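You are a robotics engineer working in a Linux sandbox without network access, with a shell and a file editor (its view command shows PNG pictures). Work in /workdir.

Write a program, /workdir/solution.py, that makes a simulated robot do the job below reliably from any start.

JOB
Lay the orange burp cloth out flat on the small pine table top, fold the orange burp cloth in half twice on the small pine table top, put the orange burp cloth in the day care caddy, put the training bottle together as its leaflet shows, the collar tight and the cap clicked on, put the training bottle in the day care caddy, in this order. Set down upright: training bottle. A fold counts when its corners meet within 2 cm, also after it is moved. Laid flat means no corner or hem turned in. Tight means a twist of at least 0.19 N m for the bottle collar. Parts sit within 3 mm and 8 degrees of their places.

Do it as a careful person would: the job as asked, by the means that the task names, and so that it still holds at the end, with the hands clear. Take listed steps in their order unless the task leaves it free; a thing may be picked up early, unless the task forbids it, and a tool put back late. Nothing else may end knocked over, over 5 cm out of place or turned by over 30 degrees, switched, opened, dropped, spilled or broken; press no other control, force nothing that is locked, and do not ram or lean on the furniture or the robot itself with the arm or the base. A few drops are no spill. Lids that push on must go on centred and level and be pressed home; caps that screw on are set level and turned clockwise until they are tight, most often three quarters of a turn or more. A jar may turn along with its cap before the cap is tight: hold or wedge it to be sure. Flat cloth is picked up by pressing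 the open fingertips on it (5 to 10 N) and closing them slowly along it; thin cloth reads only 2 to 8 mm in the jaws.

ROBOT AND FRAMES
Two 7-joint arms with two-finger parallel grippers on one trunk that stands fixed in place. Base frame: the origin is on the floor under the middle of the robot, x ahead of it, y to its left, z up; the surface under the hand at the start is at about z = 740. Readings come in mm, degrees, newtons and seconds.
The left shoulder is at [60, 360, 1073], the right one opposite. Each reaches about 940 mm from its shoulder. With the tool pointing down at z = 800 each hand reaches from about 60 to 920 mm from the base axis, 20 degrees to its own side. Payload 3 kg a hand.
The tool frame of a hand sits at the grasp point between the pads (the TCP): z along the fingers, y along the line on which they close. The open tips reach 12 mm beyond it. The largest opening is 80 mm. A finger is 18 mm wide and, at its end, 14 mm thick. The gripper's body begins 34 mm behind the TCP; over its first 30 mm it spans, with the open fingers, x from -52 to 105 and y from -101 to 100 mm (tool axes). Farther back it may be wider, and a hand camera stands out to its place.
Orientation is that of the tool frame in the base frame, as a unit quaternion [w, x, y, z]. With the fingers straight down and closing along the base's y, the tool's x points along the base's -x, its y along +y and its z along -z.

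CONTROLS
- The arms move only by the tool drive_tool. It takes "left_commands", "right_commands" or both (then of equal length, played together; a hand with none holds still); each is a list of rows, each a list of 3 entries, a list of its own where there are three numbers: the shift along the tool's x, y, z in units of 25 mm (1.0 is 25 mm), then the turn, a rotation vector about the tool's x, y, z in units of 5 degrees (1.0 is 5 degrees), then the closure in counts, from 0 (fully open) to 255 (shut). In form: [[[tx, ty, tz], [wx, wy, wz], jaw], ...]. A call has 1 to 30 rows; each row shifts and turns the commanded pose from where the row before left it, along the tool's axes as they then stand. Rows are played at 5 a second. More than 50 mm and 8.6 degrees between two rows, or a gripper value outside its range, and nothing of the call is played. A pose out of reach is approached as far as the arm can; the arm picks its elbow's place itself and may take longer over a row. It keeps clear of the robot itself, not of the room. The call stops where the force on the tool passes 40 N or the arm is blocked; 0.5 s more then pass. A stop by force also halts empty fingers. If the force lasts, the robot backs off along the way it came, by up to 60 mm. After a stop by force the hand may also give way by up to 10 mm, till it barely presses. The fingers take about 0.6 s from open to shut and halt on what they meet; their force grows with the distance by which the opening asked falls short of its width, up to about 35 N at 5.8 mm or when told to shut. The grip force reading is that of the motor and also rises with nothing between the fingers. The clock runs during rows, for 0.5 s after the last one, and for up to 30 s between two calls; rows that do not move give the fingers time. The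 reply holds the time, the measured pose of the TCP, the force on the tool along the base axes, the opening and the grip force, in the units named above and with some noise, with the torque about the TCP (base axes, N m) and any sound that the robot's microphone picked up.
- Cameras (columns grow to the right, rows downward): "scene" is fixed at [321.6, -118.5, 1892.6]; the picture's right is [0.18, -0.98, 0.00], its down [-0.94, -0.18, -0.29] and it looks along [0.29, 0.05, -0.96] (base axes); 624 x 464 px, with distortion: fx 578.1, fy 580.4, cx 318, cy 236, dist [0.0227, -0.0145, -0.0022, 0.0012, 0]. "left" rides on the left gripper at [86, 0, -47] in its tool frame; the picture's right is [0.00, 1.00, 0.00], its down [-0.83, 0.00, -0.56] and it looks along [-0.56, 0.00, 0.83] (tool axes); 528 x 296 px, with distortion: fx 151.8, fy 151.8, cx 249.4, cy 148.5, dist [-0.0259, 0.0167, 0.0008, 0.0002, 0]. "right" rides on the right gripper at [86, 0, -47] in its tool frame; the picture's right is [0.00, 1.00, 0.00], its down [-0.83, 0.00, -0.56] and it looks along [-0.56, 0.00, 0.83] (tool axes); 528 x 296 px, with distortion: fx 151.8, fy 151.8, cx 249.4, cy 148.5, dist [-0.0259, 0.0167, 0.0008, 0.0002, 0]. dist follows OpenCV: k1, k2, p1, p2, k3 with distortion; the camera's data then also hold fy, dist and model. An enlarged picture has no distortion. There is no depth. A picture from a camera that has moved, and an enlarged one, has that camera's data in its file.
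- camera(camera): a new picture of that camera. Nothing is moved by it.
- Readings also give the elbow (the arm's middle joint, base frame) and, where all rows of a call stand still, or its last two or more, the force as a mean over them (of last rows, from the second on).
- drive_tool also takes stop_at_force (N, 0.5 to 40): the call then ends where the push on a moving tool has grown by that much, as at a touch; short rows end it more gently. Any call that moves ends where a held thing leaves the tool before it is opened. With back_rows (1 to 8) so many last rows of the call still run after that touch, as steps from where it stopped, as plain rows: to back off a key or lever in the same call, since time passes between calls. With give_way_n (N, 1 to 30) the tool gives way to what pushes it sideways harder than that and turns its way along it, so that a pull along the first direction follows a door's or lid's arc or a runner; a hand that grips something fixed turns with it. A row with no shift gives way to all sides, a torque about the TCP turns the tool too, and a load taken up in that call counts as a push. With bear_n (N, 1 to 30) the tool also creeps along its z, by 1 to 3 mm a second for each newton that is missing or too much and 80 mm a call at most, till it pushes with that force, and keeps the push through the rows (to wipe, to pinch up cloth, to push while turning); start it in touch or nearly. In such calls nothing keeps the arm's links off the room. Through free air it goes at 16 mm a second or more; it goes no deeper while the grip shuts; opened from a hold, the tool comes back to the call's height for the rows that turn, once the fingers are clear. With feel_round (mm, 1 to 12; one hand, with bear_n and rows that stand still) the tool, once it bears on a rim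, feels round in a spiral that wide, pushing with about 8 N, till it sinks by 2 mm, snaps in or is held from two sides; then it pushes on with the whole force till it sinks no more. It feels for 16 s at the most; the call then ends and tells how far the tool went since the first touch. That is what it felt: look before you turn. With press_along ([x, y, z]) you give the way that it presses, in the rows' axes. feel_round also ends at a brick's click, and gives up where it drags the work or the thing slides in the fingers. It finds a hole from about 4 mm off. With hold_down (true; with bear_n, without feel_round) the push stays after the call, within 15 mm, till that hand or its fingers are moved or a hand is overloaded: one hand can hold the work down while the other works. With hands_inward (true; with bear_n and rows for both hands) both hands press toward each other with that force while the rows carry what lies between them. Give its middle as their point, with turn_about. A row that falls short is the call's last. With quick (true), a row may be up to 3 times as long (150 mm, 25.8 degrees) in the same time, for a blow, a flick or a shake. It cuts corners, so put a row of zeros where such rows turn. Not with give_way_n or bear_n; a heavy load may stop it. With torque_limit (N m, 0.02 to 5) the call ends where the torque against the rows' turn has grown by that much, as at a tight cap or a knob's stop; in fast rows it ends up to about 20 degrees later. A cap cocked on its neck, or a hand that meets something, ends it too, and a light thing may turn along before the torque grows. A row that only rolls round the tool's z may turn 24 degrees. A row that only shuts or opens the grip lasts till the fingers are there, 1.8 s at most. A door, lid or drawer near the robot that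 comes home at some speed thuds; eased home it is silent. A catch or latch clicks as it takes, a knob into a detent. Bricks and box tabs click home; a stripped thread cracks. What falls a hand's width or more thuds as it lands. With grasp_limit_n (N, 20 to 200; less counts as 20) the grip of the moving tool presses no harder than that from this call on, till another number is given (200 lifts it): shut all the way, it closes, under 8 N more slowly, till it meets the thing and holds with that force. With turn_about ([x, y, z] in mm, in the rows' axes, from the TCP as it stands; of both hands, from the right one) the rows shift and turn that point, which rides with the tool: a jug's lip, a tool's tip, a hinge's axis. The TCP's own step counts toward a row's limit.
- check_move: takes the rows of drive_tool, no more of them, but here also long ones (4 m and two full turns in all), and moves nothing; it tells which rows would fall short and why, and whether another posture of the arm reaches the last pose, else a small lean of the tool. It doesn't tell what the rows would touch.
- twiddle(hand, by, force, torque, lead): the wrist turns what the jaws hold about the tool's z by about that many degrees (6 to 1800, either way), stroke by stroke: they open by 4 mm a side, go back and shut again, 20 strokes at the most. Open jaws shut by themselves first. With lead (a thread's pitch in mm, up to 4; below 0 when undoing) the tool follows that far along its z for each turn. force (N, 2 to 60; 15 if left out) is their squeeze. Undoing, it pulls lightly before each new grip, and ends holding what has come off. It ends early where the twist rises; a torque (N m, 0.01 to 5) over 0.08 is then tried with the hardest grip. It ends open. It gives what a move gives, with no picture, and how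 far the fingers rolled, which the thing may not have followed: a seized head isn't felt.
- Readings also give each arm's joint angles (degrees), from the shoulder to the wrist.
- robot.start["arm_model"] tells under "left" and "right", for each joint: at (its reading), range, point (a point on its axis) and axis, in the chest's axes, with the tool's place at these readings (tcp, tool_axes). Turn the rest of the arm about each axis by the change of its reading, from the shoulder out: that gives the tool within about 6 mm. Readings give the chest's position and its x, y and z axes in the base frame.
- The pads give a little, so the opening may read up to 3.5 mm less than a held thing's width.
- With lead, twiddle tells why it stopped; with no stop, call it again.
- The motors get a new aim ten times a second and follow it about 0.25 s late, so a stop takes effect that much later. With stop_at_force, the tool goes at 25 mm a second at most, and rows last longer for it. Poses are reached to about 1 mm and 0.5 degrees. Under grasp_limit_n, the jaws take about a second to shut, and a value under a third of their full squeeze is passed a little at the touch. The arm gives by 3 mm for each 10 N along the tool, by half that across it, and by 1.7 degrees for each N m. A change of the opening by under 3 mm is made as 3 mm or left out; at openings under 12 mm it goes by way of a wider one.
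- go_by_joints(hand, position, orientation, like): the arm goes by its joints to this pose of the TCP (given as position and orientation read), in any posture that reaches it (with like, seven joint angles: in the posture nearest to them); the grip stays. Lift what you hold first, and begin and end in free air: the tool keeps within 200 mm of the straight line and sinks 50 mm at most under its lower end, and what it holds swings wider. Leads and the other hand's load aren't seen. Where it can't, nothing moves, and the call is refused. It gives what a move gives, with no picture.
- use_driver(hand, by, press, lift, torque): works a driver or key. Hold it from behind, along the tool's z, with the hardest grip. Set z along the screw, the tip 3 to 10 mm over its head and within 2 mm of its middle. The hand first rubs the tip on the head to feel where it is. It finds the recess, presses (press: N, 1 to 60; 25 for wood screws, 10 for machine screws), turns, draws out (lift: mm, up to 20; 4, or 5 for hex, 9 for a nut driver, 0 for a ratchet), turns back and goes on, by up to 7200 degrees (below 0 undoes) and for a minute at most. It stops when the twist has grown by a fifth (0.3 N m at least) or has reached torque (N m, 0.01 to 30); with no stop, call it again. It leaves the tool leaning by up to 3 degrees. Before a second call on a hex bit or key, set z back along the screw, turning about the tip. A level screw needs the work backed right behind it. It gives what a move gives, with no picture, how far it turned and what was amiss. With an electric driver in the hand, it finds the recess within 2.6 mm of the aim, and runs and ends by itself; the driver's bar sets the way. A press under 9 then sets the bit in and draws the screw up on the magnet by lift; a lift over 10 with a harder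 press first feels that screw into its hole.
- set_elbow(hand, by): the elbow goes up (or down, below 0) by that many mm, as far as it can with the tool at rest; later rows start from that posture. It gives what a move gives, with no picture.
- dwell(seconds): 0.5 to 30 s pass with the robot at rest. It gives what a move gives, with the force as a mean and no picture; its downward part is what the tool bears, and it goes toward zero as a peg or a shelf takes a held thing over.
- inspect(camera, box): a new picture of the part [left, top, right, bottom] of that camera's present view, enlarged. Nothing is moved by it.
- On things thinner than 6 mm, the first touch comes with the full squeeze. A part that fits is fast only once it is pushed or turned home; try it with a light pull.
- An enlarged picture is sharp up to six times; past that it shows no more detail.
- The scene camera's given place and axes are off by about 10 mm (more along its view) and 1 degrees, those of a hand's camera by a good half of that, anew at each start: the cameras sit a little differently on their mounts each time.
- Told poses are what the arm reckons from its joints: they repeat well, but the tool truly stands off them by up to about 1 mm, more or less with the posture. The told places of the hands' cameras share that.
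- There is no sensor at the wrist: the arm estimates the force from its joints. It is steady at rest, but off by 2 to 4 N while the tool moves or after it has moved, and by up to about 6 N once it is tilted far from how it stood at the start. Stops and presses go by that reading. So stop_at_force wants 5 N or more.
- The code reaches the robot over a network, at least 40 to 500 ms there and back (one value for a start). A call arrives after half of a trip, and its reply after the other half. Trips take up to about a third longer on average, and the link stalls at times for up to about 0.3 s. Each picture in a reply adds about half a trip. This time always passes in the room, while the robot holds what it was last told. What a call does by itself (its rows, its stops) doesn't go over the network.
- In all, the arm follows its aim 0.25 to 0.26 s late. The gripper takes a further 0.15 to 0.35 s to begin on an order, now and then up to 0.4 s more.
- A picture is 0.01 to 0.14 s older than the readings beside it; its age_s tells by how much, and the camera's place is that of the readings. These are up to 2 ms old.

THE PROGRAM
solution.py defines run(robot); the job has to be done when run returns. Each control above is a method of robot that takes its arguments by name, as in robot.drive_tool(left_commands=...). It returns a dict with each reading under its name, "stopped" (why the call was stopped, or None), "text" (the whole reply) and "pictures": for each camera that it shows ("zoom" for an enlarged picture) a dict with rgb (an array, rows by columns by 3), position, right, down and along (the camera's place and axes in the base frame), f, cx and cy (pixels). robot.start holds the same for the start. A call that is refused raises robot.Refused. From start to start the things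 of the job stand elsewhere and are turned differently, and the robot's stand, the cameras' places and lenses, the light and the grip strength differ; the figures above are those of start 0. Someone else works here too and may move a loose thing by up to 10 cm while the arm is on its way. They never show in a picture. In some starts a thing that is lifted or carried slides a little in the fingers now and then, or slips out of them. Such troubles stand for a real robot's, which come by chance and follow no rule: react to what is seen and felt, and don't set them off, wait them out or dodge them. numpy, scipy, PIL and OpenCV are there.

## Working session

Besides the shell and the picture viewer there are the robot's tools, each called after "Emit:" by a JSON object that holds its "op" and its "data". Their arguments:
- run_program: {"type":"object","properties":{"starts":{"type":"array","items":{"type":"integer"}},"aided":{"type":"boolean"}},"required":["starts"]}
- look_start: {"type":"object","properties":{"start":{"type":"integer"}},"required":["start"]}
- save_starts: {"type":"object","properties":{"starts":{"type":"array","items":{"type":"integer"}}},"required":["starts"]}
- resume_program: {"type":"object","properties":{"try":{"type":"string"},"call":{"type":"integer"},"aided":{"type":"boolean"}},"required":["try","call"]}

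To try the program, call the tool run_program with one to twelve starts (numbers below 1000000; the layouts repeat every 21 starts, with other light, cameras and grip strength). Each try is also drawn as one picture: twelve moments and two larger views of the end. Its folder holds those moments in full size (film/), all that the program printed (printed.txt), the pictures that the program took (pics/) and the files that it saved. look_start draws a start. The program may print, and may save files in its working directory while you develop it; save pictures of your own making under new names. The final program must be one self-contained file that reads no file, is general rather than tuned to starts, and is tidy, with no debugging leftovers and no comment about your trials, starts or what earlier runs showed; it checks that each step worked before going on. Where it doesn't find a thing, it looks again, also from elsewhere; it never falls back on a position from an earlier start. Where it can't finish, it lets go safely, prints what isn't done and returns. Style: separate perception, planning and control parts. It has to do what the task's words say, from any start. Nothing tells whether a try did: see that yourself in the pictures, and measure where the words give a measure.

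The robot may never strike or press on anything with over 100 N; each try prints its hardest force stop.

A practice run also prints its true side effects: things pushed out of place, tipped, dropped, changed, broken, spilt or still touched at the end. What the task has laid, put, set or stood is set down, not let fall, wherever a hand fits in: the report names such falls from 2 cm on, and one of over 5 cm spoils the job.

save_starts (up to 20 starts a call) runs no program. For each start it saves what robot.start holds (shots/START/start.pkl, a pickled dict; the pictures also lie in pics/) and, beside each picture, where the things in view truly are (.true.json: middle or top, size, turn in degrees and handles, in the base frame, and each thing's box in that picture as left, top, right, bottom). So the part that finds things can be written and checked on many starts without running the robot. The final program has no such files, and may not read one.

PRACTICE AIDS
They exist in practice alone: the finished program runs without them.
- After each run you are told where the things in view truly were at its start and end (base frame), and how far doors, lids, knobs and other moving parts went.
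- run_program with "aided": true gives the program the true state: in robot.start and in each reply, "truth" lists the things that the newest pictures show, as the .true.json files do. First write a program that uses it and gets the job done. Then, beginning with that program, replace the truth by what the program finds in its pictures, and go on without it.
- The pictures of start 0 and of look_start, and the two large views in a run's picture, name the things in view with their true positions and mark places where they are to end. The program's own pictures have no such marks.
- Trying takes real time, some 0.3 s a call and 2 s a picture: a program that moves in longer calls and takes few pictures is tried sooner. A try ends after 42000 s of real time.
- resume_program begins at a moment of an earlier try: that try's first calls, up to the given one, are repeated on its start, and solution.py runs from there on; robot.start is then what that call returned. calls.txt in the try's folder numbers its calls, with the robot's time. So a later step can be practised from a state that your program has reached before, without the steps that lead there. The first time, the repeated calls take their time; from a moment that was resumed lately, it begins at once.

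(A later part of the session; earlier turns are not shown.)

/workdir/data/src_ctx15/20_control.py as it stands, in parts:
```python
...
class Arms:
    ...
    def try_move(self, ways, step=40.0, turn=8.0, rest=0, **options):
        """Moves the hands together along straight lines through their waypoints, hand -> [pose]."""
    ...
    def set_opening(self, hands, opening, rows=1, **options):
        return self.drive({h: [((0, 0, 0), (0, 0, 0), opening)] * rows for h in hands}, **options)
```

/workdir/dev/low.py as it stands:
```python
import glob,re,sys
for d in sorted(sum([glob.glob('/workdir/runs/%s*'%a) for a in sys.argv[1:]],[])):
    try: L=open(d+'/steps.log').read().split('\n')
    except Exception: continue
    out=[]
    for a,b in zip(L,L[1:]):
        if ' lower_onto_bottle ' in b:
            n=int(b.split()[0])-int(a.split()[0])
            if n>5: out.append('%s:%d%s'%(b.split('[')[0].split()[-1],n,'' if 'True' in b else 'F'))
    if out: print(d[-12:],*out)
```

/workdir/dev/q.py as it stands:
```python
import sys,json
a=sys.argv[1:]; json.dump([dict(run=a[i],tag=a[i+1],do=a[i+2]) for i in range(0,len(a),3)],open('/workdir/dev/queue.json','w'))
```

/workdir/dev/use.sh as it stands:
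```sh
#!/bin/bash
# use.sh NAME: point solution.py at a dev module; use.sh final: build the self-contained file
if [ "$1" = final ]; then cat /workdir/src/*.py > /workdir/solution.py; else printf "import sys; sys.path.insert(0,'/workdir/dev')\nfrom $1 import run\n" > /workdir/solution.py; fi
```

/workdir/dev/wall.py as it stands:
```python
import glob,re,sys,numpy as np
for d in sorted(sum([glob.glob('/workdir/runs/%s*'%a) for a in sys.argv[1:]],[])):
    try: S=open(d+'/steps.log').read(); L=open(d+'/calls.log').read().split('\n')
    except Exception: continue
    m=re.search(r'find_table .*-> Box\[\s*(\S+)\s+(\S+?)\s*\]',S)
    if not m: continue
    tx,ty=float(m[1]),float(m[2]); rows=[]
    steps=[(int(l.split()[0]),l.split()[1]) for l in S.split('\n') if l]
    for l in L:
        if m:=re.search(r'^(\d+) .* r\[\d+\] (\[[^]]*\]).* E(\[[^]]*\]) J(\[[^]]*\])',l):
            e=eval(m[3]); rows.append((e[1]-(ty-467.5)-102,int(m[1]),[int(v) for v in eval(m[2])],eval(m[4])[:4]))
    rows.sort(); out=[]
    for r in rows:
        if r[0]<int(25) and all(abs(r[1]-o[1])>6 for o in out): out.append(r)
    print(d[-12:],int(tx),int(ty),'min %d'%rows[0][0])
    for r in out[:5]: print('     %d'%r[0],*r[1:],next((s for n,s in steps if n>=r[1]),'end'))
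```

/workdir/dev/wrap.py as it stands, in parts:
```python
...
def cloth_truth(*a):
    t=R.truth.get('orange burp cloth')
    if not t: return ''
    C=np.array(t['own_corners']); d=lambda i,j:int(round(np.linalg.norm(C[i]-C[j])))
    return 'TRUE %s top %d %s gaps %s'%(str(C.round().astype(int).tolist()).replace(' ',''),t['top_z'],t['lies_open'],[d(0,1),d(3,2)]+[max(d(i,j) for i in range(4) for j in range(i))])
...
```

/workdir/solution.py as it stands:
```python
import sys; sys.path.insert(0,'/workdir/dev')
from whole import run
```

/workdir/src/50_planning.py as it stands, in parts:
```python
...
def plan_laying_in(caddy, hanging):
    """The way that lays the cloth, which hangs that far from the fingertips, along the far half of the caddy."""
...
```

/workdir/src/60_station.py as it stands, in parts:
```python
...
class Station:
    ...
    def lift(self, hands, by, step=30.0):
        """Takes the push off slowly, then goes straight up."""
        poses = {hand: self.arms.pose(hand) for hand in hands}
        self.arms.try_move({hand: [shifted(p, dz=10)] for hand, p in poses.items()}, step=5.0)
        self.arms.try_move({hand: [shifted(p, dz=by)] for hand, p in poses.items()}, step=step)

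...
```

Emit:
{"op": "run_program", "data": {"starts": [278,280,281,282,283,284,285,286,287,288,289,290], "aided": true}}

```text
start 278: the program ran to its end; ended at 524 s after 297 calls; force stops 0; side effects: none; picture: runs/163_start278/film.png
truly, at the start (base frame, mm): orange burp cloth middle [485.0, -97.0, 751.0], its own corners [[389.0, -194.0, 741.0], [624.0, -265.0, 746.0], [583.0, 4.0, 741.0], [345.0, 69.0, 742.0]], 61% lying open; small pine table top top [610.0, -82.0, 740.0], turned 90.0 degrees; day caddy top [470.0, -395.0, 744.0], turned -90.0 degrees; training bottle middle [489.0, 293.0, 789.0], turned 127.0 degrees; name band middle [617.0, 69.0, 749.0], turned -101.0 degrees; handle ring middle [346.0, 198.0, 757.0], turned -93.0 degrees; air vent middle [348.0, 321.0, 751.0], turned 83.0 degrees; bottle nipple middle [476.0, 174.0, 758.0], turned 34.0 degrees; bottle collar middle [698.0, 290.0, 752.0], turned -43.0 degrees; travel cap middle [695.0, 205.0, 761.0], turned -86.0 degrees; chocolate chip blondie middle [510.0, 483.0, 754.0], turned -93.0 degrees; bottle leaflet middle [849.0, 17.0, 873.0], turned -88.0 degrees; lemon bar middle [400.0, 483.0, 754.0], turned -89.0 degrees; day care caddy middle [470.0, -395.0, 770.0], turned -90.0 degrees; small baking sheet middle [455.0, 520.0, 746.0], turned -90.0 degrees; raspberry bar middle [510.0, 558.0, 754.0], turned -91.0 degrees
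truly, at the end (base frame, mm): orange burp cloth middle [466.0, -395.0, 747.0], its own corners [[393.0, -324.0, 745.0], [392.0, -326.0, 745.0], [365.0, -337.0, 746.0], [362.0, -337.0, 745.0]], 29% lying open; small pine table top top [610.0, -82.0, 740.0], turned 90.0 degrees; day caddy top [470.0, -395.0, 744.0], turned -90.0 degrees; training bottle middle [489.0, 293.0, 789.0], turned 127.0 degrees; name band middle [596.0, 180.0, 749.0], turned -13.0 degrees; handle ring middle [346.0, 198.0, 757.0], turned -93.0 degrees; air vent middle [348.0, 321.0, 751.0], turned 83.0 degrees; bottle nipple middle [476.0, 174.0, 758.0], turned 34.0 degrees; bottle collar middle [698.0, 290.0, 752.0], turned -43.0 degrees; travel cap middle [695.0, 205.0, 761.0], turned -86.0 degrees; day care caddy middle [470.0, -395.0, 770.0], turned -90.0 degrees; lemon bar middle [400.0, 483.0, 754.0], turned -89.0 degrees; chocolate chip blondie middle [510.0, 483.0, 754.0], turned -93.0 degrees; small baking sheet middle [455.0, 520.0, 746.0], turned -90.0 degrees; fudge brownie middle [400.0, 558.0, 754.0], turned -87.0 degrees; raspberry bar middle [510.0, 558.0, 754.0], turned -91.0 degrees
Stopped: the corners of the fold do not meet.
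Not done: put the cloth in the caddy; put the bottle together; put the bottle in the caddy.

start 280: the program ran to its end; ended at 881 s after 581 calls; force stops 1, the hardest at 60 N; side effects: none; picture: runs/163_start280/film.png
truly, at the start (base frame, mm): orange burp cloth middle [543.0, -96.0, 751.0], its own corners [[462.0, -207.0, 741.0], [704.0, -242.0, 746.0], [626.0, 17.0, 741.0], [382.0, 50.0, 742.0]], 60% lying open; small pine table top top [710.0, -82.0, 740.0], turned 90.0 degrees; day caddy top [570.0, -395.0, 744.0], turned -90.0 degrees; training bottle middle [619.0, 233.0, 789.0], turned -97.0 degrees; name band middle [771.0, 39.0, 749.0], turned 101.0 degrees; handle ring middle [464.0, 280.0, 757.0], turned 34.0 degrees; air vent middle [587.0, 312.0, 751.0], turned -27.0 degrees; bottle nipple middle [442.0, 156.0, 758.0], turned -13.0 degrees; bottle collar middle [780.0, 288.0, 752.0], turned -25.0 degrees; travel cap middle [682.0, 316.0, 761.0], turned 10.0 degrees; day care caddy middle [570.0, -395.0, 770.0], turned -90.0 degrees; lemon bar middle [500.0, 483.0, 754.0], turned -89.0 degrees; chocolate chip blondie middle [610.0, 483.0, 754.0], turned -93.0 degrees; small baking sheet middle [555.0, 520.0, 746.0], turned -90.0 degrees; fudge brownie middle [500.0, 558.0, 754.0], turned -87.0 degrees; raspberry bar middle [610.0, 558.0, 754.0], turned -91.0 degrees
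truly, at the end (base frame, mm): orange burp cloth middle [582.0, -395.0, 746.0], its own corners [[492.0, -331.0, 746.0], [491.0, -330.0, 745.0], [494.0, -336.0, 748.0], [489.0, -333.0, 747.0]], 27% lying open; small pine table top top [710.0, -82.0, 740.0], turned 90.0 degrees; day caddy top [570.0, -395.0, 744.0], turned -90.0 degrees; training bottle middle [445.0, -398.0, 793.0], turned 156.0 degrees; name band middle [445.0, -399.0, 758.0], turned -54.0 degrees; handle ring middle [445.0, -398.0, 839.0], turned -2.0 degrees; bottle nipple middle [445.0, -399.0, 863.0], turned -110.0 degrees; bottle collar middle [445.0, -398.0, 842.0], turned -67.0 degrees; travel cap middle [445.0, -398.0, 869.0], turned -55.0 degrees; day care caddy middle [570.0, -395.0, 770.0], turned -90.0 degrees; lemon bar middle [500.0, 483.0, 754.0], turned -89.0 degrees; fudge brownie middle [500.0, 558.0, 754.0], turned -87.0 degrees; small baking sheet middle [555.0, 520.0, 746.0], turned -90.0 degrees; chocolate chip blondie middle [610.0, 483.0, 754.0], turned -93.0 degrees; raspberry bar middle [610.0, 558.0, 754.0], turned -91.0 degrees
The job is done.

start 281: the program ran to its end; ended at 1437 s after 691 calls; force stops 0; side effects: none; picture: runs/163_start281/film.png
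truly, at the start (base frame, mm): orange burp cloth middle [720.0, -158.0, 751.0], its own corners [[638.0, -267.0, 741.0], [879.0, -307.0, 746.0], [805.0, -46.0, 741.0], [561.0, -10.0, 742.0]], 60% lying open; small pine table top top [810.0, -133.0, 740.0], turned 90.0 degrees; day caddy top [670.0, -445.0, 744.0], turned -90.0 degrees; training bottle middle [792.0, 252.0, 789.0], turned -177.0 degrees; name band middle [716.0, 108.0, 749.0], turned 138.0 degrees; handle ring middle [508.0, 159.0, 757.0], turned -93.0 degrees; air vent middle [554.0, 281.0, 751.0], turned 30.0 degrees; bottle nipple middle [613.0, 128.0, 758.0], turned 6.0 degrees; bottle collar middle [646.0, 210.0, 752.0], turned -45.0 degrees; travel cap middle [815.0, 132.0, 761.0], turned 134.0 degrees; lemon bar middle [600.0, 432.0, 754.0], turned -89.0 degrees; chocolate chip blondie middle [710.0, 432.0, 754.0], turned -93.0 degrees; small baking sheet middle [655.0, 470.0, 746.0], turned -90.0 degrees; fudge brownie middle [600.0, 507.0, 754.0], turned -87.0 degrees; day care caddy middle [670.0, -445.0, 770.0], turned -90.0 degrees; raspberry bar middle [710.0, 507.0, 754.0], turned -91.0 degrees
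truly, at the end (base frame, mm): orange burp cloth middle [684.0, -442.0, 746.0], its own corners [[590.0, -380.0, 746.0], [590.0, -380.0, 745.0], [598.0, -384.0, 748.0], [594.0, -380.0, 747.0]], 27% lying open; small pine table top top [810.0, -133.0, 740.0], turned 90.0 degrees; day caddy top [670.0, -445.0, 744.0], turned -90.0 degrees; training bottle middle [547.0, -447.0, 793.0], turned 78.0 degrees; name band middle [547.0, -447.0, 758.0], turned -54.0 degrees; handle ring middle [547.0, -447.0, 839.0], turned -178.0 degrees; bottle nipple middle [547.0, -447.0, 863.0], turned -56.0 degrees; bottle collar middle [547.0, -447.0, 842.0], turned -155.0 degrees; travel cap middle [547.0, -447.0, 870.0], turned 99.0 degrees; day care caddy middle [670.0, -445.0, 770.0], turned -90.0 degrees; lemon bar middle [600.0, 432.0, 754.0], turned -89.0 degrees; fudge brownie middle [600.0, 507.0, 754.0], turned -87.0 degrees; small baking sheet middle [655.0, 470.0, 746.0], turned -90.0 degrees
The job is done.

start 282: the program ran to its end; ended at 856 s after 580 calls; force stops 0; side effects: none; picture: runs/163_start282/film.png
truly, at the start (base frame, mm): orange burp cloth middle [661.0, -59.0, 751.0], its own corners [[574.0, -165.0, 741.0], [816.0, -211.0, 746.0], [749.0, 51.0, 741.0], [506.0, 94.0, 742.0]], 60% lying open; small pine table top top [760.0, -32.0, 740.0], turned 90.0 degrees; day caddy top [620.0, -345.0, 744.0], turned -90.0 degrees; training bottle middle [651.0, 219.0, 789.0], turned -147.0 degrees; name band middle [780.0, 233.0, 749.0], turned 75.0 degrees; handle ring middle [484.0, 297.0, 757.0], turned 98.0 degrees; air vent middle [543.0, 184.0, 751.0], turned 139.0 degrees; bottle nipple middle [569.0, 342.0, 758.0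], turned -83.0 degrees; bottle collar middle [666.0, 343.0, 752.0], turned -113.0 degrees; travel cap middle [861.0, 368.0, 761.0], turned 97.0 degrees; day care caddy middle [620.0, -345.0, 770.0], turned -90.0 degrees; lemon bar middle [550.0, 533.0, 754.0], turned -89.0 degrees; chocolate chip blondie middle [660.0, 533.0, 754.0], turned -93.0 degrees; small baking sheet middle [605.0, 570.0, 746.0], turned -90.0 degrees; fudge brownie middle [550.0, 608.0, 754.0], turned -87.0 degrees
truly, at the end (base frame, mm): orange burp cloth middle [628.0, -345.0, 747.0], its own corners [[536.0, -286.0, 745.0], [535.0, -288.0, 745.0], [536.0, -290.0, 747.0], [532.0, -283.0, 746.0]], 28% lying open; small pine table top top [760.0, -32.0, 740.0], turned 90.0 degrees; day caddy top [620.0, -345.0, 744.0], turned -90.0 degrees; training bottle middle [497.0, -344.0, 793.0], turned 97.0 degrees; name band middle [497.0, -345.0, 758.0], turned -44.0 degrees; handle ring middle [498.0, -345.0, 839.0], turned -2.0 degrees; air vent middle [497.0, -345.0, 843.0], turned 20.0 degrees; bottle collar middle [497.0, -344.0, 842.0], turned 102.0 degrees; travel cap middle [497.0, -344.0, 870.0], turned -56.0 degrees; day care caddy middle [620.0, -345.0, 770.0], turned -90.0 degrees; lemon bar middle [550.0, 533.0, 754.0], turned -89.0 degrees; fudge brownie middle [550.0, 608.0, 754.0], turned -87.0 degrees; small baking sheet middle [605.0, 570.0, 746.0], turned -90.0 degrees
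The job is done.

start 283: the program ran to its end; ended at 1216 s after 708 calls; force stops 0; side effects: none; picture: runs/163_start283/film.png
truly, at the start (base frame, mm): orange burp cloth middle [418.0, -59.0, 751.0], its own corners [[327.0, -161.0, 741.0], [565.0, -220.0, 746.0], [512.0, 46.0, 741.0], [271.0, 100.0, 742.0]], 60% lying open; small pine table top top [610.0, -83.0, 740.0], turned 90.0 degrees; day caddy top [470.0, -395.0, 744.0], turned -90.0 degrees; training bottle middle [430.0, 146.0, 789.0], turned 98.0 degrees; name band middle [563.0, 223.0, 749.0], turned 32.0 degrees; handle ring middle [331.0, 217.0, 757.0], turned 99.0 degrees; air vent middle [554.0, 313.0, 751.0], turned 22.0 degrees; bottle nipple middle [655.0, 73.0, 758.0], turned 28.0 degrees; bottle collar middle [428.0, 264.0, 752.0], turned -31.0 degrees; travel cap middle [800.0, 190.0, 761.0], turned 80.0 degrees; day care caddy middle [470.0, -395.0, 770.0], turned -90.0 degrees; bottle leaflet middle [827.0, -102.0, 873.0], turned -87.0 degrees
truly, at the end (base frame, mm): orange burp cloth middle [488.0, -392.0, 747.0], its own corners [[397.0, -334.0, 745.0], [395.0, -341.0, 745.0], [391.0, -337.0, 747.0], [390.0, -331.0, 746.0]], 28% lying open; small pine table top top [610.0, -83.0, 740.0], turned 90.0 degrees; day caddy top [470.0, -395.0, 744.0], turned -90.0 degrees; training bottle middle [347.0, -397.0, 793.0], turned 162.0 degrees; name band middle [346.0, -397.0, 758.0], turned -64.0 degrees; handle ring middle [346.0, -397.0, 839.0], turned 3.0 degrees; bottle nipple middle [347.0, -397.0, 863.0], turned -63.0 degrees; bottle collar middle [347.0, -397.0, 842.0], turned -155.0 degrees; travel cap middle [347.0, -397.0, 869.0], turned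 24.0 degrees; lemon bar middle [400.0, 483.0, 754.0], turned -89.0 degrees; day care caddy middle [470.0, -395.0, 770.0], turned -90.0 degrees; chocolate chip blondie middle [510.0, 483.0, 754.0], turned -93.0 degrees; small baking sheet middle [455.0, 520.0, 746.0], turned -90.0 degrees; fudge brownie middle [400.0, 558.0, 754.0], turned -87.0 degrees; raspberry bar middle [510.0, 558.0, 754.0], turned -91.0 degrees; bottle leaflet middle [827.0, -102.0, 873.0], turned -87.0 degrees
The job is done.

start 284: the program ran to its end; ended at 874 s after 565 calls; force stops 0; side effects: none; picture: runs/163_start284/film.png
truly, at the start (base frame, mm): orange burp cloth middle [462.0, -102.0, 751.0], its own corners [[378.0, -211.0, 741.0], [620.0, -252.0, 746.0], [548.0, 9.0, 741.0], [304.0, 48.0, 742.0]], 61% lying open; small pine table top top [610.0, -82.0, 740.0], turned 90.0 degrees; day caddy top [470.0, -395.0, 744.0], turned -90.0 degrees; training bottle middle [324.0, 375.0, 789.0], turned -84.0 degrees; name band middle [615.0, 84.0, 749.0], turned -51.0 degrees; handle ring middle [320.0, 225.0, 757.0], turned 69.0 degrees; air vent middle [414.0, 267.0, 751.0], turned 94.0 degrees; bottle nipple middle [486.0, 169.0, 758.0], turned -80.0 degrees; bottle collar middle [490.0, 271.0, 752.0], turned 68.0 degrees; travel cap middle [630.0, 255.0, 761.0], turned -151.0 degrees; chocolate chip blondie middle [510.0, 483.0, 754.0], turned -93.0 degrees; raspberry bar middle [510.0, 558.0, 754.0], turned -91.0 degrees; small baking sheet middle [455.0, 520.0, 746.0], turned -90.0 degrees; lemon bar middle [400.0, 483.0, 754.0], turned -89.0 degrees; fudge brownie middle [400.0, 558.0, 754.0], turned -87.0 degrees; bottle leaflet middle [813.0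, -128.0, 873.0], turned -88.0 degrees
truly, at the end (base frame, mm): orange burp cloth middle [484.0, -392.0, 747.0], its own corners [[391.0, -331.0, 745.0], [389.0, -332.0, 745.0], [391.0, -340.0, 747.0], [390.0, -332.0, 746.0]], 27% lying open; small pine table top top [610.0, -82.0, 740.0], turned 90.0 degrees; day caddy top [470.0, -395.0, 744.0], turned -90.0 degrees; training bottle middle [347.0, -398.0, 793.0], turned 177.0 degrees; name band middle [347.0, -399.0, 758.0], turned 172.0 degrees; handle ring middle [347.0, -398.0, 839.0], turned -3.0 degrees; bottle nipple middle [347.0, -398.0, 863.0], turned -177.0 degrees; bottle collar middle [347.0, -398.0, 842.0], turned -44.0 degrees; travel cap middle [347.0, -398.0, 870.0], turned 151.0 degrees; lemon bar middle [400.0, 483.0, 754.0], turned -89.0 degrees; day care caddy middle [470.0, -395.0, 770.0], turned -90.0 degrees; chocolate chip blondie middle [510.0, 483.0, 754.0], turned -93.0 degrees; small baking sheet middle [455.0, 520.0, 746.0], turned -90.0 degrees; fudge brownie middle [400.0, 558.0, 754.0], turned -87.0 degrees; raspberry bar middle [510.0, 558.0, 754.0], turned -91.0 degrees; bottle leaflet middle [813.0, -128.0, 873.0], turned -88.0 degrees
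The job is done.

start 285: the program ran to its end; ended at 917 s after 563 calls; force stops 0; side effects: none; picture: runs/163_start285/film.png
truly, at the start (base frame, mm): orange burp cloth middle [585.0, -121.0, 751.0], its own corners [[493.0, -222.0, 741.0], [731.0, -282.0, 746.0], [679.0, -16.0, 741.0], [439.0, 41.0, 742.0]], 61% lying open; small pine table top top [710.0, -132.0, 740.0], turned 90.0 degrees; day caddy top [570.0, -445.0, 744.0], turned -90.0 degrees; training bottle middle [559.0, 125.0, 789.0], turned -122.0 degrees; name band middle [785.0, 65.0, 749.0], turned -173.0 degrees; handle ring middle [436.0, 135.0, 757.0], turned 164.0 degrees; air vent middle [631.0, 283.0, 751.0], turned -68.0 degrees; bottle nipple middle [504.0, 237.0, 758.0], turned 50.0 degrees; bottle collar middle [869.0, 213.0, 752.0], turned -157.0 degrees; travel cap middle [679.0, 85.0, 761.0], turned 44.0 degrees; day care caddy middle [570.0, -445.0, 770.0], turned -90.0 degrees; lemon bar middle [500.0, 433.0, 754.0], turned -89.0 degrees; chocolate chip blondie middle [610.0, 433.0, 754.0], turned -93.0 degrees; small baking sheet middle [555.0, 470.0, 746.0], turned -90.0 degrees; fudge brownie middle [500.0, 508.0, 754.0], turned -87.0 degrees
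truly, at the end (base frame, mm): orange burp cloth middle [581.0, -443.0, 746.0], its own corners [[487.0, -381.0, 746.0], [487.0, -382.0, 745.0], [492.0, -387.0, 748.0], [489.0, -381.0, 747.0]], 27% lying open; small pine table top top [710.0, -132.0, 740.0], turned 90.0 degrees; day caddy top [570.0, -445.0, 744.0], turned -90.0 degrees; training bottle middle [445.0, -446.0, 793.0], turned 140.0 degrees; name band middle [446.0, -446.0, 758.0], turned 46.0 degrees; handle ring middle [445.0, -446.0, 839.0], turned 2.0 degrees; bottle collar middle [445.0, -446.0, 842.0], turned 45.0 degrees; travel cap middle [445.0, -446.0, 870.0], turned -2.0 degrees; lemon bar middle [500.0, 433.0, 754.0], turned -89.0 degrees; day care caddy middle [570.0, -445.0, 770.0], turned -90.0 degrees; fudge brownie middle [500.0, 508.0, 754.0], turned -87.0 degrees; small baking sheet middle [555.0, 470.0, 746.0], turned -90.0 degrees; chocolate chip blondie middle [610.0, 433.0, 754.0], turned -93.0 degrees; raspberry bar middle [610.0, 508.0, 754.0], turned -91.0 degrees
The job is done.

start 286: the program ran to its end; ended at 977 s after 564 calls; force stops 0; side effects: none; picture: runs/163_start286/film.png
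truly, at the start (base frame, mm): orange burp cloth middle [556.0, -43.0, 751.0], its own corners [[452.0, -134.0, 744.0], [684.0, -219.0, 746.0], [660.0, 51.0, 741.0], [428.0, 133.0, 742.0]], 60% lying open; small pine table top top [710.0, -32.0, 740.0], turned 90.0 degrees; day caddy top [570.0, -345.0, 744.0], turned -90.0 degrees; training bottle middle [569.0, 264.0, 789.0], turned -131.0 degrees; name band middle [652.0, 155.0, 749.0], turned -127.0 degrees; handle ring middle [458.0, 305.0, 757.0], turned -78.0 degrees; air vent middle [766.0, 267.0, 751.0], turned -74.0 degrees; bottle nipple middle [493.0, 175.0, 758.0], turned -95.0 degrees; bottle collar middle [600.0, 369.0, 752.0], turned 12.0 degrees; travel cap middle [763.0, 345.0, 761.0], turned -23.0 degrees; day care caddy middle [570.0, -345.0, 770.0], turned -90.0 degrees; chocolate chip blondie middle [610.0, 533.0, 754.0], turned -93.0 degrees; lemon bar middle [500.0, 533.0, 754.0], turned -89.0 degrees; small baking sheet middle [555.0, 570.0, 746.0], turned -90.0 degrees; bottle leaflet middle [940.0, 51.0, 873.0], turned -94.0 degrees; raspberry bar middle [610.0, 608.0, 754.0], turned -91.0 degrees
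truly, at the end (base frame, mm): orange burp cloth middle [566.0, -344.0, 747.0], its own corners [[482.0, -285.0, 745.0], [484.0, -283.0, 745.0], [459.0, -298.0, 745.0], [460.0, -282.0, 747.0]], 29% lying open; small pine table top top [710.0, -32.0, 740.0], turned 90.0 degrees; day caddy top [570.0, -345.0, 744.0], turned -90.0 degrees; training bottle middle [676.0, 321.0, 789.0], turned -124.0 degrees; name band middle [725.0, 210.0, 749.0], turned 59.0 degrees; handle ring middle [458.0, 305.0, 757.0], turned -78.0 degrees; air vent middle [766.0, 267.0, 751.0], turned -74.0 degrees; bottle nipple middle [546.0, 220.0, 758.0], turned -102.0 degrees; bottle collar middle [600.0, 369.0, 752.0], turned 12.0 degrees; travel cap middle [763.0, 345.0, 761.0], turned -23.0 degrees; day care caddy middle [570.0, -345.0, 770.0], turned -90.0 degrees; lemon bar middle [500.0, 533.0, 754.0], turned -89.0 degrees; fudge brownie middle [500.0, 608.0, 754.0], turned -87.0 degrees; chocolate chip blondie middle [610.0, 533.0, 754.0], turned -93.0 degrees; small baking sheet middle [555.0, 570.0, 746.0], turned -90.0 degrees
truly, parts that move: brown pizza box inner wall turns from 90 (shut) to 0 (open) degrees: -0 at the start, -0 to -0 on the way, -0 at the end
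Stopped: the corners of the fold do not meet.
Not done: put the cloth in the caddy; put the bottle together; put the bottle in the caddy.

start 287: the program ran to its end; ended at 1266 s after 681 calls; force stops 0; side effects: none; picture: runs/163_start287/film.png
truly, at the start (base frame, mm): orange burp cloth middle [629.0, -56.0, 751.0], its own corners [[536.0, -158.0, 741.0], [773.0, -219.0, 746.0], [724.0, 48.0, 741.0], [485.0, 107.0, 742.0]], 61% lying open; small pine table top top [710.0, -82.0, 740.0], turned 90.0 degrees; day caddy top [570.0, -395.0, 744.0], turned -90.0 degrees; training bottle middle [846.0, 275.0, 789.0], turned 49.0 degrees; name band middle [564.0, 142.0, 749.0], turned 95.0 degrees; handle ring middle [457.0, 260.0, 757.0], turned -81.0 degrees; air vent middle [542.0, 219.0, 751.0], turned -109.0 degrees; bottle nipple middle [411.0, 132.0, 758.0], turned -76.0 degrees; bottle collar middle [728.0, 118.0, 752.0], turned 86.0 degrees; travel cap middle [735.0, 286.0, 761.0], turned 0.0 degrees; bottle leaflet middle [881.0, -146.0, 873.0], turned -92.0 degrees; day care caddy middle [570.0, -395.0, 770.0], turned -90.0 degrees; chocolate chip blondie middle [610.0, 483.0, 754.0], turned -93.0 degrees; lemon bar middle [500.0, 483.0, 754.0], turned -89.0 degrees
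truly, at the end (base frame, mm): orange burp cloth middle [582.0, -395.0, 746.0], its own corners [[490.0, -329.0, 745.0], [490.0, -331.0, 745.0], [495.0, -337.0, 748.0], [492.0, -330.0, 747.0]], 27% lying open; small pine table top top [710.0, -82.0, 740.0], turned 90.0 degrees; day caddy top [570.0, -395.0, 744.0], turned -90.0 degrees; training bottle middle [445.0, -395.0, 793.0], turned -74.0 degrees; name band middle [444.0, -395.0, 758.0], turned -22.0 degrees; handle ring middle [446.0, -395.0, 839.0], turned 179.0 degrees; bottle collar middle [445.0, -395.0, 842.0], turned -45.0 degrees; travel cap middle [445.0, -395.0, 869.0], turned -56.0 degrees; day care caddy middle [570.0, -395.0, 770.0], turned -90.0 degrees; lemon bar middle [500.0, 483.0, 754.0], turned -89.0 degrees; fudge brownie middle [500.0, 558.0, 754.0], turned -87.0 degrees; small baking sheet middle [555.0, 520.0, 746.0], turned -90.0 degrees; chocolate chip blondie middle [610.0, 483.0, 754.0], turned -93.0 degrees; raspberry bar middle [610.0, 558.0, 754.0], turned -91.0 degrees; bottle leaflet middle [881.0, -146.0, 873.0], turned -92.0 degrees
The job is done.

start 288: the program ran to its end; ended at 822 s after 515 calls; force stops 0; side effects: none; picture: runs/163_start288/film.png
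truly, at the start (base frame, mm): orange burp cloth middle [606.0, -102.0, 751.0], its own corners [[505.0, -196.0, 741.0], [737.0, -275.0, 746.0], [709.0, -6.0, 741.0], [475.0, 71.0, 742.0]], 59% lying open; small pine table top top [760.0, -82.0, 740.0], turned 90.0 degrees; day caddy top [620.0, -395.0, 744.0], turned -90.0 degrees; training bottle middle [621.0, 231.0, 789.0], turned 8.0 degrees; name band middle [774.0, 111.0, 749.0], turned 20.0 degrees; handle ring middle [487.0, 285.0, 757.0], turned -90.0 degrees; air vent middle [473.0, 146.0, 751.0], turned 128.0 degrees; bottle nipple middle [608.0, 148.0, 758.0], turned 151.0 degrees; bottle collar middle [636.0, 323.0, 752.0], turned -114.0 degrees; travel cap middle [807.0, 231.0, 761.0], turned -62.0 degrees; lemon bar middle [550.0, 483.0, 754.0], turned -89.0 degrees; day care caddy middle [620.0, -395.0, 770.0], turned -90.0 degrees; chocolate chip blondie middle [660.0, 483.0, 754.0], turned -93.0 degrees; small baking sheet middle [605.0, 520.0, 746.0], turned -90.0 degrees; fudge brownie middle [550.0, 558.0, 754.0], turned -87.0 degrees
truly, at the end (base frame, mm): orange burp cloth middle [632.0, -393.0, 746.0], its own corners [[542.0, -330.0, 745.0], [540.0, -332.0, 745.0], [542.0, -338.0, 748.0], [538.0, -332.0, 746.0]], 27% lying open; small pine table top top [760.0, -82.0, 740.0], turned 90.0 degrees; day caddy top [620.0, -395.0, 744.0], turned -90.0 degrees; training bottle middle [496.0, -397.0, 793.0], turned -87.0 degrees; name band middle [496.0, -397.0, 758.0], turned 180.0 degrees; handle ring middle [496.0, -397.0, 839.0], turned -178.0 degrees; air vent middle [496.0, -398.0, 843.0], turned 38.0 degrees; bottle nipple middle [496.0, -398.0, 863.0], turned 52.0 degrees; bottle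 collar middle [496.0, -397.0, 842.0], turned -3.0 degrees; travel cap middle [496.0, -397.0, 870.0], turned -139.0 degrees; day care caddy middle [620.0, -395.0, 770.0], turned -90.0 degrees; lemon bar middle [550.0, 483.0, 754.0], turned -89.0 degrees; fudge brownie middle [550.0, 558.0, 754.0], turned -87.0 degrees; small baking sheet middle [605.0, 520.0, 746.0], turned -90.0 degrees; chocolate chip blondie middle [660.0, 483.0, 754.0], turned -93.0 degrees
truly, parts that move: brown pizza box inner wall turns from 90 (shut) to 0 (open) degrees: -0 at the start, -0 to -0 on the way, -0 at the end
The job is done.

start 289: the program ran to its end; ended at 795 s after 521 calls; force stops 0; side effects: none; picture: runs/163_start289/film.png
truly, at the start (base frame, mm): orange burp cloth middle [563.0, -112.0, 751.0], its own corners [[468.0, -212.0, 741.0], [704.0, -277.0, 746.0], [660.0, -10.0, 741.0], [422.0, 53.0, 742.0]], 60% lying open; small pine table top top [710.0, -82.0, 740.0], turned 90.0 degrees; day caddy top [570.0, -395.0, 744.0], turned -90.0 degrees; training bottle middle [642.0, 142.0, 789.0], turned -60.0 degrees; name band middle [778.0, 101.0, 749.0], turned 35.0 degrees; handle ring middle [475.0, 240.0, 757.0], turned 166.0 degrees; air vent middle [464.0, 346.0, 751.0], turned 78.0 degrees; bottle nipple middle [476.0, 145.0, 758.0], turned 165.0 degrees; bottle collar middle [590.0, 269.0, 752.0], turned 18.0 degrees; travel cap middle [753.0, 310.0, 761.0], turned 30.0 degrees; day care caddy middle [570.0, -395.0, 770.0], turned -90.0 degrees; bottle leaflet middle [947.0, -118.0, 873.0], turned -87.0 degrees; lemon bar middle [500.0, 483.0, 754.0], turned -89.0 degrees
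truly, at the end (base frame, mm): orange burp cloth middle [580.0, -393.0, 747.0], its own corners [[491.0, -329.0, 745.0], [488.0, -330.0, 745.0], [496.0, -332.0, 750.0], [483.0, -334.0, 748.0]], 27% lying open; small pine table top top [710.0, -82.0, 740.0], turned 90.0 degrees; day caddy top [570.0, -395.0, 744.0], turned -90.0 degrees; training bottle middle [446.0, -396.0, 793.0], turned 177.0 degrees; name band middle [446.0, -396.0, 758.0], turned -129.0 degrees; handle ring middle [446.0, -396.0, 839.0], turned -3.0 degrees; bottle nipple middle [446.0, -396.0, 863.0], turned 54.0 degrees; bottle collar middle [446.0, -396.0, 842.0], turned -121.0 degrees; travel cap middle [446.0, -396.0, 870.0], turned -43.0 degrees; day care caddy middle [570.0, -395.0, 770.0], turned -90.0 degrees; lemon bar middle [500.0, 483.0, 754.0], turned -89.0 degrees; fudge brownie middle [500.0, 558.0, 754.0], turned -87.0 degrees; small baking sheet middle [555.0, 520.0, 746.0], turned -90.0 degrees; chocolate chip blondie middle [610.0, 483.0, 754.0], turned -93.0 degrees; raspberry bar middle [610.0, 558.0, 754.0], turned -91.0 degrees
The job is done.

start 290: the program ran to its end; ended at 900 s after 552 calls; force stops 0; side effects: none; picture: runs/163_start290/film.png
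truly, at the start (base frame, mm): orange burp cloth middle [599.0, -58.0, 751.0], its own corners [[517.0, -169.0, 741.0], [760.0, -205.0, 746.0], [683.0, 55.0, 741.0], [438.0, 88.0, 742.0]], 60% lying open; small pine table top top [710.0, -33.0, 740.0], turned 90.0 degrees; day caddy top [570.0, -345.0, 744.0], turned -90.0 degrees; training bottle middle [622.0, 214.0, 789.0], turned 67.0 degrees; name band middle [742.0, 233.0, 749.0], turned -68.0 degrees; handle ring middle [391.0, 377.0, 757.0], turned 31.0 degrees; air vent middle [411.0, 252.0, 751.0], turned -122.0 degrees; bottle nipple middle [876.0, 249.0, 758.0], turned -173.0 degrees; bottle collar middle [511.0, 201.0, 752.0], turned 62.0 degrees; travel cap middle [571.0, 375.0, 761.0], turned 60.0 degrees; bottle leaflet middle [899.0, -71.0, 873.0], turned -85.0 degrees; day care caddy middle [570.0, -345.0, 770.0], turned -90.0 degrees; chocolate chip blondie middle [610.0, 532.0, 754.0], turned -93.0 degrees; lemon bar middle [500.0, 532.0, 754.0], turned -89.0 degrees; small baking sheet middle [555.0, 570.0, 746.0], turned -90.0 degrees
truly, at the end (base frame, mm): orange burp cloth middle [583.0, -346.0, 746.0], its own corners [[489.0, -285.0, 746.0], [489.0, -286.0, 745.0], [493.0, -289.0, 747.0], [491.0, -282.0, 746.0]], 27% lying open; small pine table top top [710.0, -33.0, 740.0], turned 90.0 degrees; day caddy top [570.0, -345.0, 744.0], turned -90.0 degrees; training bottle middle [444.0, -346.0, 793.0], turned -12.0 degrees; name band middle [444.0, -346.0, 758.0], turned -121.0 degrees; handle ring middle [444.0, -346.0, 839.0], turned -175.0 degrees; bottle collar middle [444.0, -346.0, 842.0], turned -28.0 degrees; travel cap middle [444.0, -346.0, 869.0], turned 40.0 degrees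; day care caddy middle [570.0, -345.0, 770.0], turned -90.0 degrees; lemon bar middle [500.0, 532.0, 754.0], turned -89.0 degrees; fudge brownie middle [500.0, 608.0, 754.0], turned -87.0 degrees; chocolate chip blondie middle [610.0, 532.0, 754.0], turned -93.0 degrees; small baking sheet middle [555.0, 570.0, 746.0], turned -90.0 degrees
The job is done.
```

```bash
cd /workdir; for d in runs/163_*; do echo $d $(tail -2 $d/printed.txt | tr '\n' ' ' | cut -c1-200) $(grep -c '!' $d/steps.log); done; python dev/fs.py 163; python dev/low.py 163; python dev/wall.py 163
```

```text
runs/163_start278 Stopped: the corners of the fold do not meet. Not done: put the cloth in the caddy; put the bottle together; put the bottle in the caddy. 1
runs/163_start280 The job is done. 0
runs/163_start281 The job is done. 0
runs/163_start282 The job is done. 0
runs/163_start283 The job is done. 1
runs/163_start284 The job is done. 0
runs/163_start285 The job is done. 0
runs/163_start286 Stopped: the corners of the fold do not meet. Not done: put the cloth in the caddy; put the bottle together; put the bottle in the caddy. 1
runs/163_start287 The job is done. 0
runs/163_start288 The job is done. 0
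runs/163_start289 The job is done. 0
runs/163_start290 The job is done. 0
163 278 | oh 15.8 len 383/375 in[11,12] w2.3g31 w2.2g31 =>   8,  8  11,  2 G14 | oh 20.4 in[3,7,13,16] w4.0g31 w2.9g32
163 280 | oh 16.8 len 382/374 in[13,15] w2.2g38 w2.2g38 =>   2,  4   4,  0 G6 | oh 19.8 in[9,12,12,15] w4.0g39 w3.1g39 =>   2, -6  -2, -2 G7 =>   2, -6  -2, -2 G7
163 281 | oh 16.4 len 384/373 in[14,13] w2.3g31 w2.3g31 =>  -2,  6   0, -2 G7 | oh 21.1 in[17,18,16,19] w3.2g31 w3.2g32 =>   8, -4   4,  0 G9 =>   8, -4   4,  0 G9
163 282 | oh 15.7 len 385/372 in[10,11] w2.2g45 w2.2g45 =>   1,  2   4, -6 G8 | oh 21.5 in[13,15,15,18] w3.4g44 w2.9g44 =>   0, -3  -4,  4 G8 =>   0, -3  -4,  4 G8
163 283 | oh 16.2 len 389/376 in[13,13] w2.2g35 w2.2g36 =>   6,  0   8, -7 G12 | oh 20.2 in[10,12,17,19] w3.1g36 w3.1g36 =>  -5,  0  -6,  6 G11 =>  -5,  0  -6,  6 G11
163 284 | oh 18.4 len 383/375 in[14,15] w2.7g8 w2.4g7 =>   6,  8   7,  0 G11 | oh 19.6 in[9,12,16,17] w3.6g31 w3.0g32 =>   1, -8   0,  0 G9 =>   1, -8   0,  0 G9
163 285 | oh 16.3 len 387/370 in[11,12] w2.3g33 w2.3g33 =>  -2,  6   2, -2 G8 | oh 20.1 in[16,16,15,17] w3.2g33 w3.0g34 =>   5, -6   2,  0 G8 =>   5, -6   2,  0 G8
163 286 | oh 15.8 len 390/373 in[14,12] w2.2g38 w2.2g38 =>   6, 12   6, -2 G14 | oh 23.9 in[16,14,20,21] w3.3g38 w3.0g38
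163 287 | oh 17.5 len 388/373 in[13,13] w2.4g30 w2.2g31 =>  -1,  6   1, -1 G7 | oh 20.8 in[10,13,11,13] w3.2g31 w3.2g30 =>   5, -7   2,  0 G9 =>   5, -7   2,  0 G9
163 288 | oh 16.2 len 382/372 in[14,16] w2.2g32 w2.2g32 =>   2,  7   6, -1 G9 | oh 20.1 in[12,14,15,18] w3.7g33 w3.1g32 =>   1, -7  -3, -1 G8 =>   1, -7  -3, -1 G8
163 289 | oh 15.6 len 381/372 in[10,11] w3.5g26 w2.3g26 =>  -9,  4   5,  2 G14 | oh 21.9 in[10,14,4,17] w5.1g26 w3.2g26 =>   6, -2  -6, -4 G13 =>   6, -2  -6, -4 G13
163 290 | oh 16.1 len 386/374 in[13,13] w2.4g28 w2.1g28 =>   2,  4   4, -4 G9 | oh 20.3 in[12,14,16,17] w4.2g29 w3.1g29 =>   4, -4   2,  4 G7 =>   4, -4   2,  4 G7
163_start281 ring:55F ring:16 collar:9
163_start284 ring:6
163_start287 ring:61F
163_start278 609 -82 min 55
163_start280 710 -82 min 66
163_start281 809 -130 min 116
163_start282 759 -32 min 9
     9 576 [496, -345, 972] [28, -12, -26, 147] leave
163_start283 610 -82 min 38
163_start284 610 -82 min 43
163_start285 709 -133 min 109
163_start286 710 -33 min 27
163_start287 709 -82 min 73
163_start288 760 -82 min 71
163_start289 710 -81 min 66
163_start290 709 -32 min 26
```

```bash
cd /workdir; for s in 286 278 288; do n=$(grep " scoop " runs/163_start$s/steps.log | tail -1 | cut -d' ' -f1); echo $s $n; awk -v n=$n '$1+0>=n && $1+0<=n+11' runs/163_start$s/calls.log | cut -c1-150; done; grep KEEP runs/163_start286/steps.log runs/163_start278/steps.log; ls runs/163_start286/film; tail -30 dev/results.txt | cut -c1-220
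```

```text
286 545
545 940.0 drive_tool {'grasp_limit_n': 200} r[10] [349.3, -90.7, 760.3] F[2.8, 0.4, 13.9] Tz0.12 w3.3 g38.9 E[205, -235, 1338] J[41, 21, -1, 146, -114
546 944.8 drive_tool  r[20] [502.2, -92.7, 1001.3] F[1.2, 1.4, 2.1] Tz0.03 w3.0 g38.3 E[129, -318, 1388] J[4, 0, 27, 130, 1, 51, -60] ["right joints a
547 946.8 go_by_joints {'hand': 'right'} r[0] [502.2, -92.6, 1000.9] F[1.3, 1.3, 2.4] Tz0.01 w3.0 g38.6 E[130, -316, 1389] J[4, 0, 27, 130, 0, 51, -60
548 950.2 drive_tool  r[13] [703.8, -332.4, 1010.4] F[-0.6, 1.7, 2.2] Tz0.09 w3.0 g39.0 E[246, -372, 1340] J[-10, 20, 14, 101, -6, 60, -84] ["right jo
549 951.7 go_by_joints {'hand': 'right'} r[0] [704.2, -332.3, 1009.9] F[1.1, 1.6, 2.0] Tz0.03 w3.0 g39.1 E[245, -346, 1341] J[6, 20, -4, 101, 1, 60, -
550 958.3 drive_tool  r[29] [529.1, -331.3, 770.1] F[0.7, 1.7, 2.7] Tz0.07 w3.0 g39.1 E[263, -340, 1327] J[6, 24, -2, 141, 4, 14, -89] ["right joints 
551 959.7 drive_tool  r[1] [529.1, -331.2, 770.2] F[0.7, 1.0, 2.4] Tz0.07 w16.3 g0.0 E[263, -340, 1327] J[6, 24, -2, 141, 4, 14, -89] ["right joints a
552 961.7 drive_tool  r[6] [488.6, -331.7, 770.6] F[0.1, 1.3, 1.6] Tz0.07 w16.3 g0.0 E[247, -341, 1339] J[7, 21, -2, 148, 4, 11, -89] ["right joints a
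553 962.9 drive_tool  r[2] [488.6, -331.8, 780.0] F[2.0, 1.2, 2.6] Tz0.04 w16.3 g0.0 E[240, -341, 1345] J[7, 19, -2, 149, 3, 12, -88] ["right joints a
554 964.7 drive_tool  r[5] [489.0, -331.5, 920.7] F[0.3, 0.7, 0.6] Tz0.09 w16.3 g0.2 E[114, -358, 1394] J[7, -5, -4, 150, -1, 35, -86] ["right joints 
555 966.3 drive_tool  r[1] [489.1, -331.2, 950.1] F[0.6, 0.4, 2.5] Tz0.0 w79.5 g0.1 E[92, -361, 1398] J[7, -9, -4, 149, -1, 40, -85] ["right joints al
556 967.9 drive_tool  r[4] [619.5, -285.1, 949.8] F[0.7, 0.8, 2.3] Tz0.11 w79.5 g0.2 E[215, -325, 1358] J[12, 14, 1, 118, -27, 56, -60] ["right joints
278 275
275 480.5 drive_tool {'grasp_limit_n': 200} r[10] [248.0, -45.6, 759.2] F[2.1, -1.4, 8.1] Tz0.08 w4.0 g31.4 E[155, -204, 1342] J[62, 20, -6, 151, -96,
276 485.4 drive_tool  r[21] [404.2, -45.9, 1003.2] F[-1.7, -3.3, -2.2] Tz-0.05 w2.9 g32.5 E[80, -330, 1397] J[33, -9, 9, 139, 2, 50, -49] ["right join
277 486.8 go_by_joints {'hand': 'right'} r[0] [404.2, -46.0, 1002.8] F[-1.3, -3.4, -2.2] Tz0.05 w2.9 g32.2 E[86, -338, 1397] J[46, -9, -4, 139, 0, 50,
278 490.8 drive_tool  r[16] [604.2, -383.7, 1009.2] F[-2.4, -0.4, -0.4] Tz0.02 w2.9 g32.0 E[162, -355, 1383] J[24, 4, -27, 124, 3, 53, -94] ["right jo
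279 492.5 go_by_joints {'hand': 'right'} r[0] [604.4, -383.9, 1008.8] F[-1.0, -0.9, -2.4] Tz-0.01 w2.9 g32.1 E[162, -360, 1383] J[10, 4, -12, 124, 1, 
280 499.1 drive_tool  r[29] [425.6, -382.8, 773.5] F[-3.2, -3.2, 10.4] Tz0.2 w3.1 g31.5 E[224, -356, 1356] J[3, 16, -3, 160, 12, 5, -102] ["right join
281 501.9 drive_tool  r[1] [425.8, -382.8, 775.3] F[-0.2, -2.5, 0.4] Tz0.1 w15.9 g0.0 E[220, -357, 1357] J[3, 15, -4, 160, 12, 6, -102] ["right joints
282 503.9 drive_tool  r[6] [386.0, -382.3, 765.8] F[-0.5, -1.9, 2.2] Tz0.0 w16.0 g0.0 E[221, -360, 1357] J[0, 15, -1, 166, 13, 0, -103] ["right joints
283 505.1 drive_tool  r[2] [385.0, -381.6, 775.2] F[-1.7, -2.6, -2.0] Tz-0.01 w15.9 g0.0 E[207, -357, 1363] J[2, 12, -2, 166, 12, 1, -103] ["right joi
284 506.9 drive_tool  r[5] [385.8, -383.2, 915.9] F[-2.0, -0.7, -1.7] Tz0.08 w15.9 g0.1 E[14, -388, 1395] J[8, -23, -15, 168, -11, 34, -86] ["right jo
285 508.4 drive_tool  r[1] [386.1, -383.8, 950.2] F[-2.3, -1.0, -1.7] Tz-0.02 w79.6 g0.1 E[-18, -392, 1388] J[8, -29, -15, 166, -10, 42, -87] ["right 
286 509.6 go_by_joints {'hand': 'right'} r[0] [386.3, -383.7, 950.1] F[-1.7, -1.0, -1.4] Tz-0.05 w79.6 g0.1 E[-17, -371, 1390] J[1, -28, -6, 167, -5, 
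288 278
278 435.9 drive_tool {'grasp_limit_n': 200} r[10] [399.6, -92.9, 759.7] F[3.0, 0.7, 9.6] Tz0.19 w3.7 g33.4 E[221, -231, 1326] J[41, 24, -6, 140, -115,
279 440.7 drive_tool  r[21] [554.8, -93.4, 1001.4] F[-1.0, 0.8, -1.3] Tz0.09 w3.1 g32.1 E[173, -319, 1375] J[2, 8, 27, 120, -4, 53, -59] ["right joint
280 442.4 go_by_joints {'hand': 'right'} r[0] [555.4, -93.4, 1001.4] F[-1.2, 0.6, -0.2] Tz0.09 w3.1 g32.8 E[165, -300, 1376] J[31, 7, -3, 120, 1, 53, 
281 445.8 drive_tool  r[14] [755.1, -380.1, 1011.0] F[-0.4, 0.8, -0.6] Tz0.18 w3.1 g32.5 E[286, -341, 1308] J[9, 30, -14, 86, 7, 65, -96] ["right join
282 446.9 go_by_joints {'hand': 'right'} r[0] [755.0, -380.1, 1011.2] F[0.1, 0.6, -0.4] Tz0.21 w3.1 g32.8 E[286, -357, 1309] J[2, 29, -5, 86, 2, 65, -
283 453.4 drive_tool  r[29] [577.8, -380.4, 769.8] F[-0.2, 1.1, 1.2] Tz0.16 w3.1 g33.0 E[284, -361, 1311] J[0, 29, -2, 132, 2, 20, -94] ["right joints
284 454.6 drive_tool  r[1] [577.6, -380.6, 769.1] F[-0.1, -0.5, -0.2] Tz0.18 w16.3 g0.1 E[283, -362, 1310] J[0, 29, -2, 132, 2, 20, -94] ["right joint
285 456.5 drive_tool  r[6] [536.8, -380.8, 770.0] F[-0.1, 0.4, -1.5] Tz0.15 w16.1 g0.1 E[267, -364, 1325] J[0, 25, -2, 140, 2, 16, -95] ["right joints
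286 457.6 drive_tool  r[2] [536.6, -380.6, 779.6] F[-0.7, 1.3, -1.1] Tz0.1 w16.1 g0.1 E[260, -364, 1331] J[0, 23, -2, 140, 2, 17, -94] ["right joints 
287 459.2 drive_tool  r[5] [535.5, -381.1, 920.1] F[-0.3, 0.2, -1.8] Tz-0.01 w16.1 g0.0 E[152, -364, 1386] J[-1, 2, -2, 142, 1, 36, -93] ["right joint
288 460.6 drive_tool  r[1] [535.9, -381.1, 950.1] F[0.1, -0.6, -0.7] Tz0.1 w79.9 g0.1 E[132, -364, 1391] J[-1, -2, -2, 141, 0, 41, -93] ["right joints
289 462.0 drive_tool  r[4] [671.3, -333.8, 949.8] F[-1.0, 0.7, -0.3] Tz0.05 w79.9 g0.0 E[248, -328, 1339] J[11, 21, -3, 109, -25, 56, -67] ["right joi
runs/163_start286/steps.log:110 KEEP cleared 110
runs/163_start286/steps.log:300 KEEP flat 300
runs/163_start286/steps.log:349 KEEP flat 349
runs/163_start286/steps.log:383 KEEP fold1 383
runs/163_start286/steps.log:458 KEEP fold2 458
runs/163_start278/steps.log:51 KEEP cleared 51
runs/163_start278/steps.log:124 KEEP flat 124
runs/163_start278/steps.log:158 KEEP fold1 158
runs/163_start278/steps.log:219 KEEP fold2 219
00_0s.png
01_38s.png
02_75s.png
03_111s.png
04_156s.png
05_224s.png
06_347s.png
07_482s.png
08_630s.png
09_739s.png
10_870s.png
11_977s.png
160 (0 0) 0 -> False 836.90 4 ([534.   1.] 740.00 0)
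160 (1 0) 4 -> False 837.10 10 ([536.   0.] 740.00 1)
160 (-1 0) 0 -> False 837.10 5 ([537.   0.] 740.00 0)
160 (0 1) 4 -> False 846.20 20 ([537.   1.] 740.00 0)
160 (0 -1) 0 -> False 837.80 3 ([535.   0.] 740.00 0)
160 (1.60 0) 3 -> False 837.00 3 ([534.  -1.] 740.00 0)
160 (-1.60 0) 3 -> False 836.90 3 ([533.   1.] 740.00 0)
160 (1 1) 3 -> False 836.90 2 ([534.  -1.] 740.00 0)
160 (-1 -1) 2 -> False 836.60 2 ([533.   0.] 740.00 0)
160 (-2.20 0) 1 -> False 836.90 3 ([533.   1.] 740.00 0)
160 (0 0) 2 -> False 837.60 3 ([532.   0.] 740.00 0)
160 (2.20 0) 3 -> True 850.50 4 ([532.   0.] 740.00 0)
160 (0 0) 4 -> True 851.70 1 ([532.  -1.] 740.00 2)
160 (0 0) 2 -> True 850.90 1 ([533.   1.] 740.00 0)
```

```bash
cd /workdir; cat > /tmp/lay.txt <<'EOF'
a.asked_opening[RIGHT]=0
way=plan_laying_in(st.scene.caddy,186-OH-2)
sc(110)
a.try_move({RIGHT:way[1:-2]},step=12.);sc(110);res(cloth_truth())
a.try_move({RIGHT:way[-2:-1]},step=12.);pic(box=(100,60,430,296));sc(110)
a.set_opening([RIGHT],16.);pic(box=(100,60,430,296))
a.try_move({RIGHT:[(way[-2]+way[-1])/2]},step=7.);pic(box=(100,60,430,296))
a.try_move({RIGHT:way[-1:]},step=7.);pic(box=(100,60,430,296));sc(110)
st.lift([RIGHT],60.);pic(box=(100,60,430,296))
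EOF
dev/use.sh cl; python dev/q.py 163_start286 fold2 "OH=23.9
$(cat /tmp/lay.txt)" 163_start278 fold2 "OH=20.4
$(cat /tmp/lay.txt)"; : > dev/results.txt
```

```text
(no output)
```

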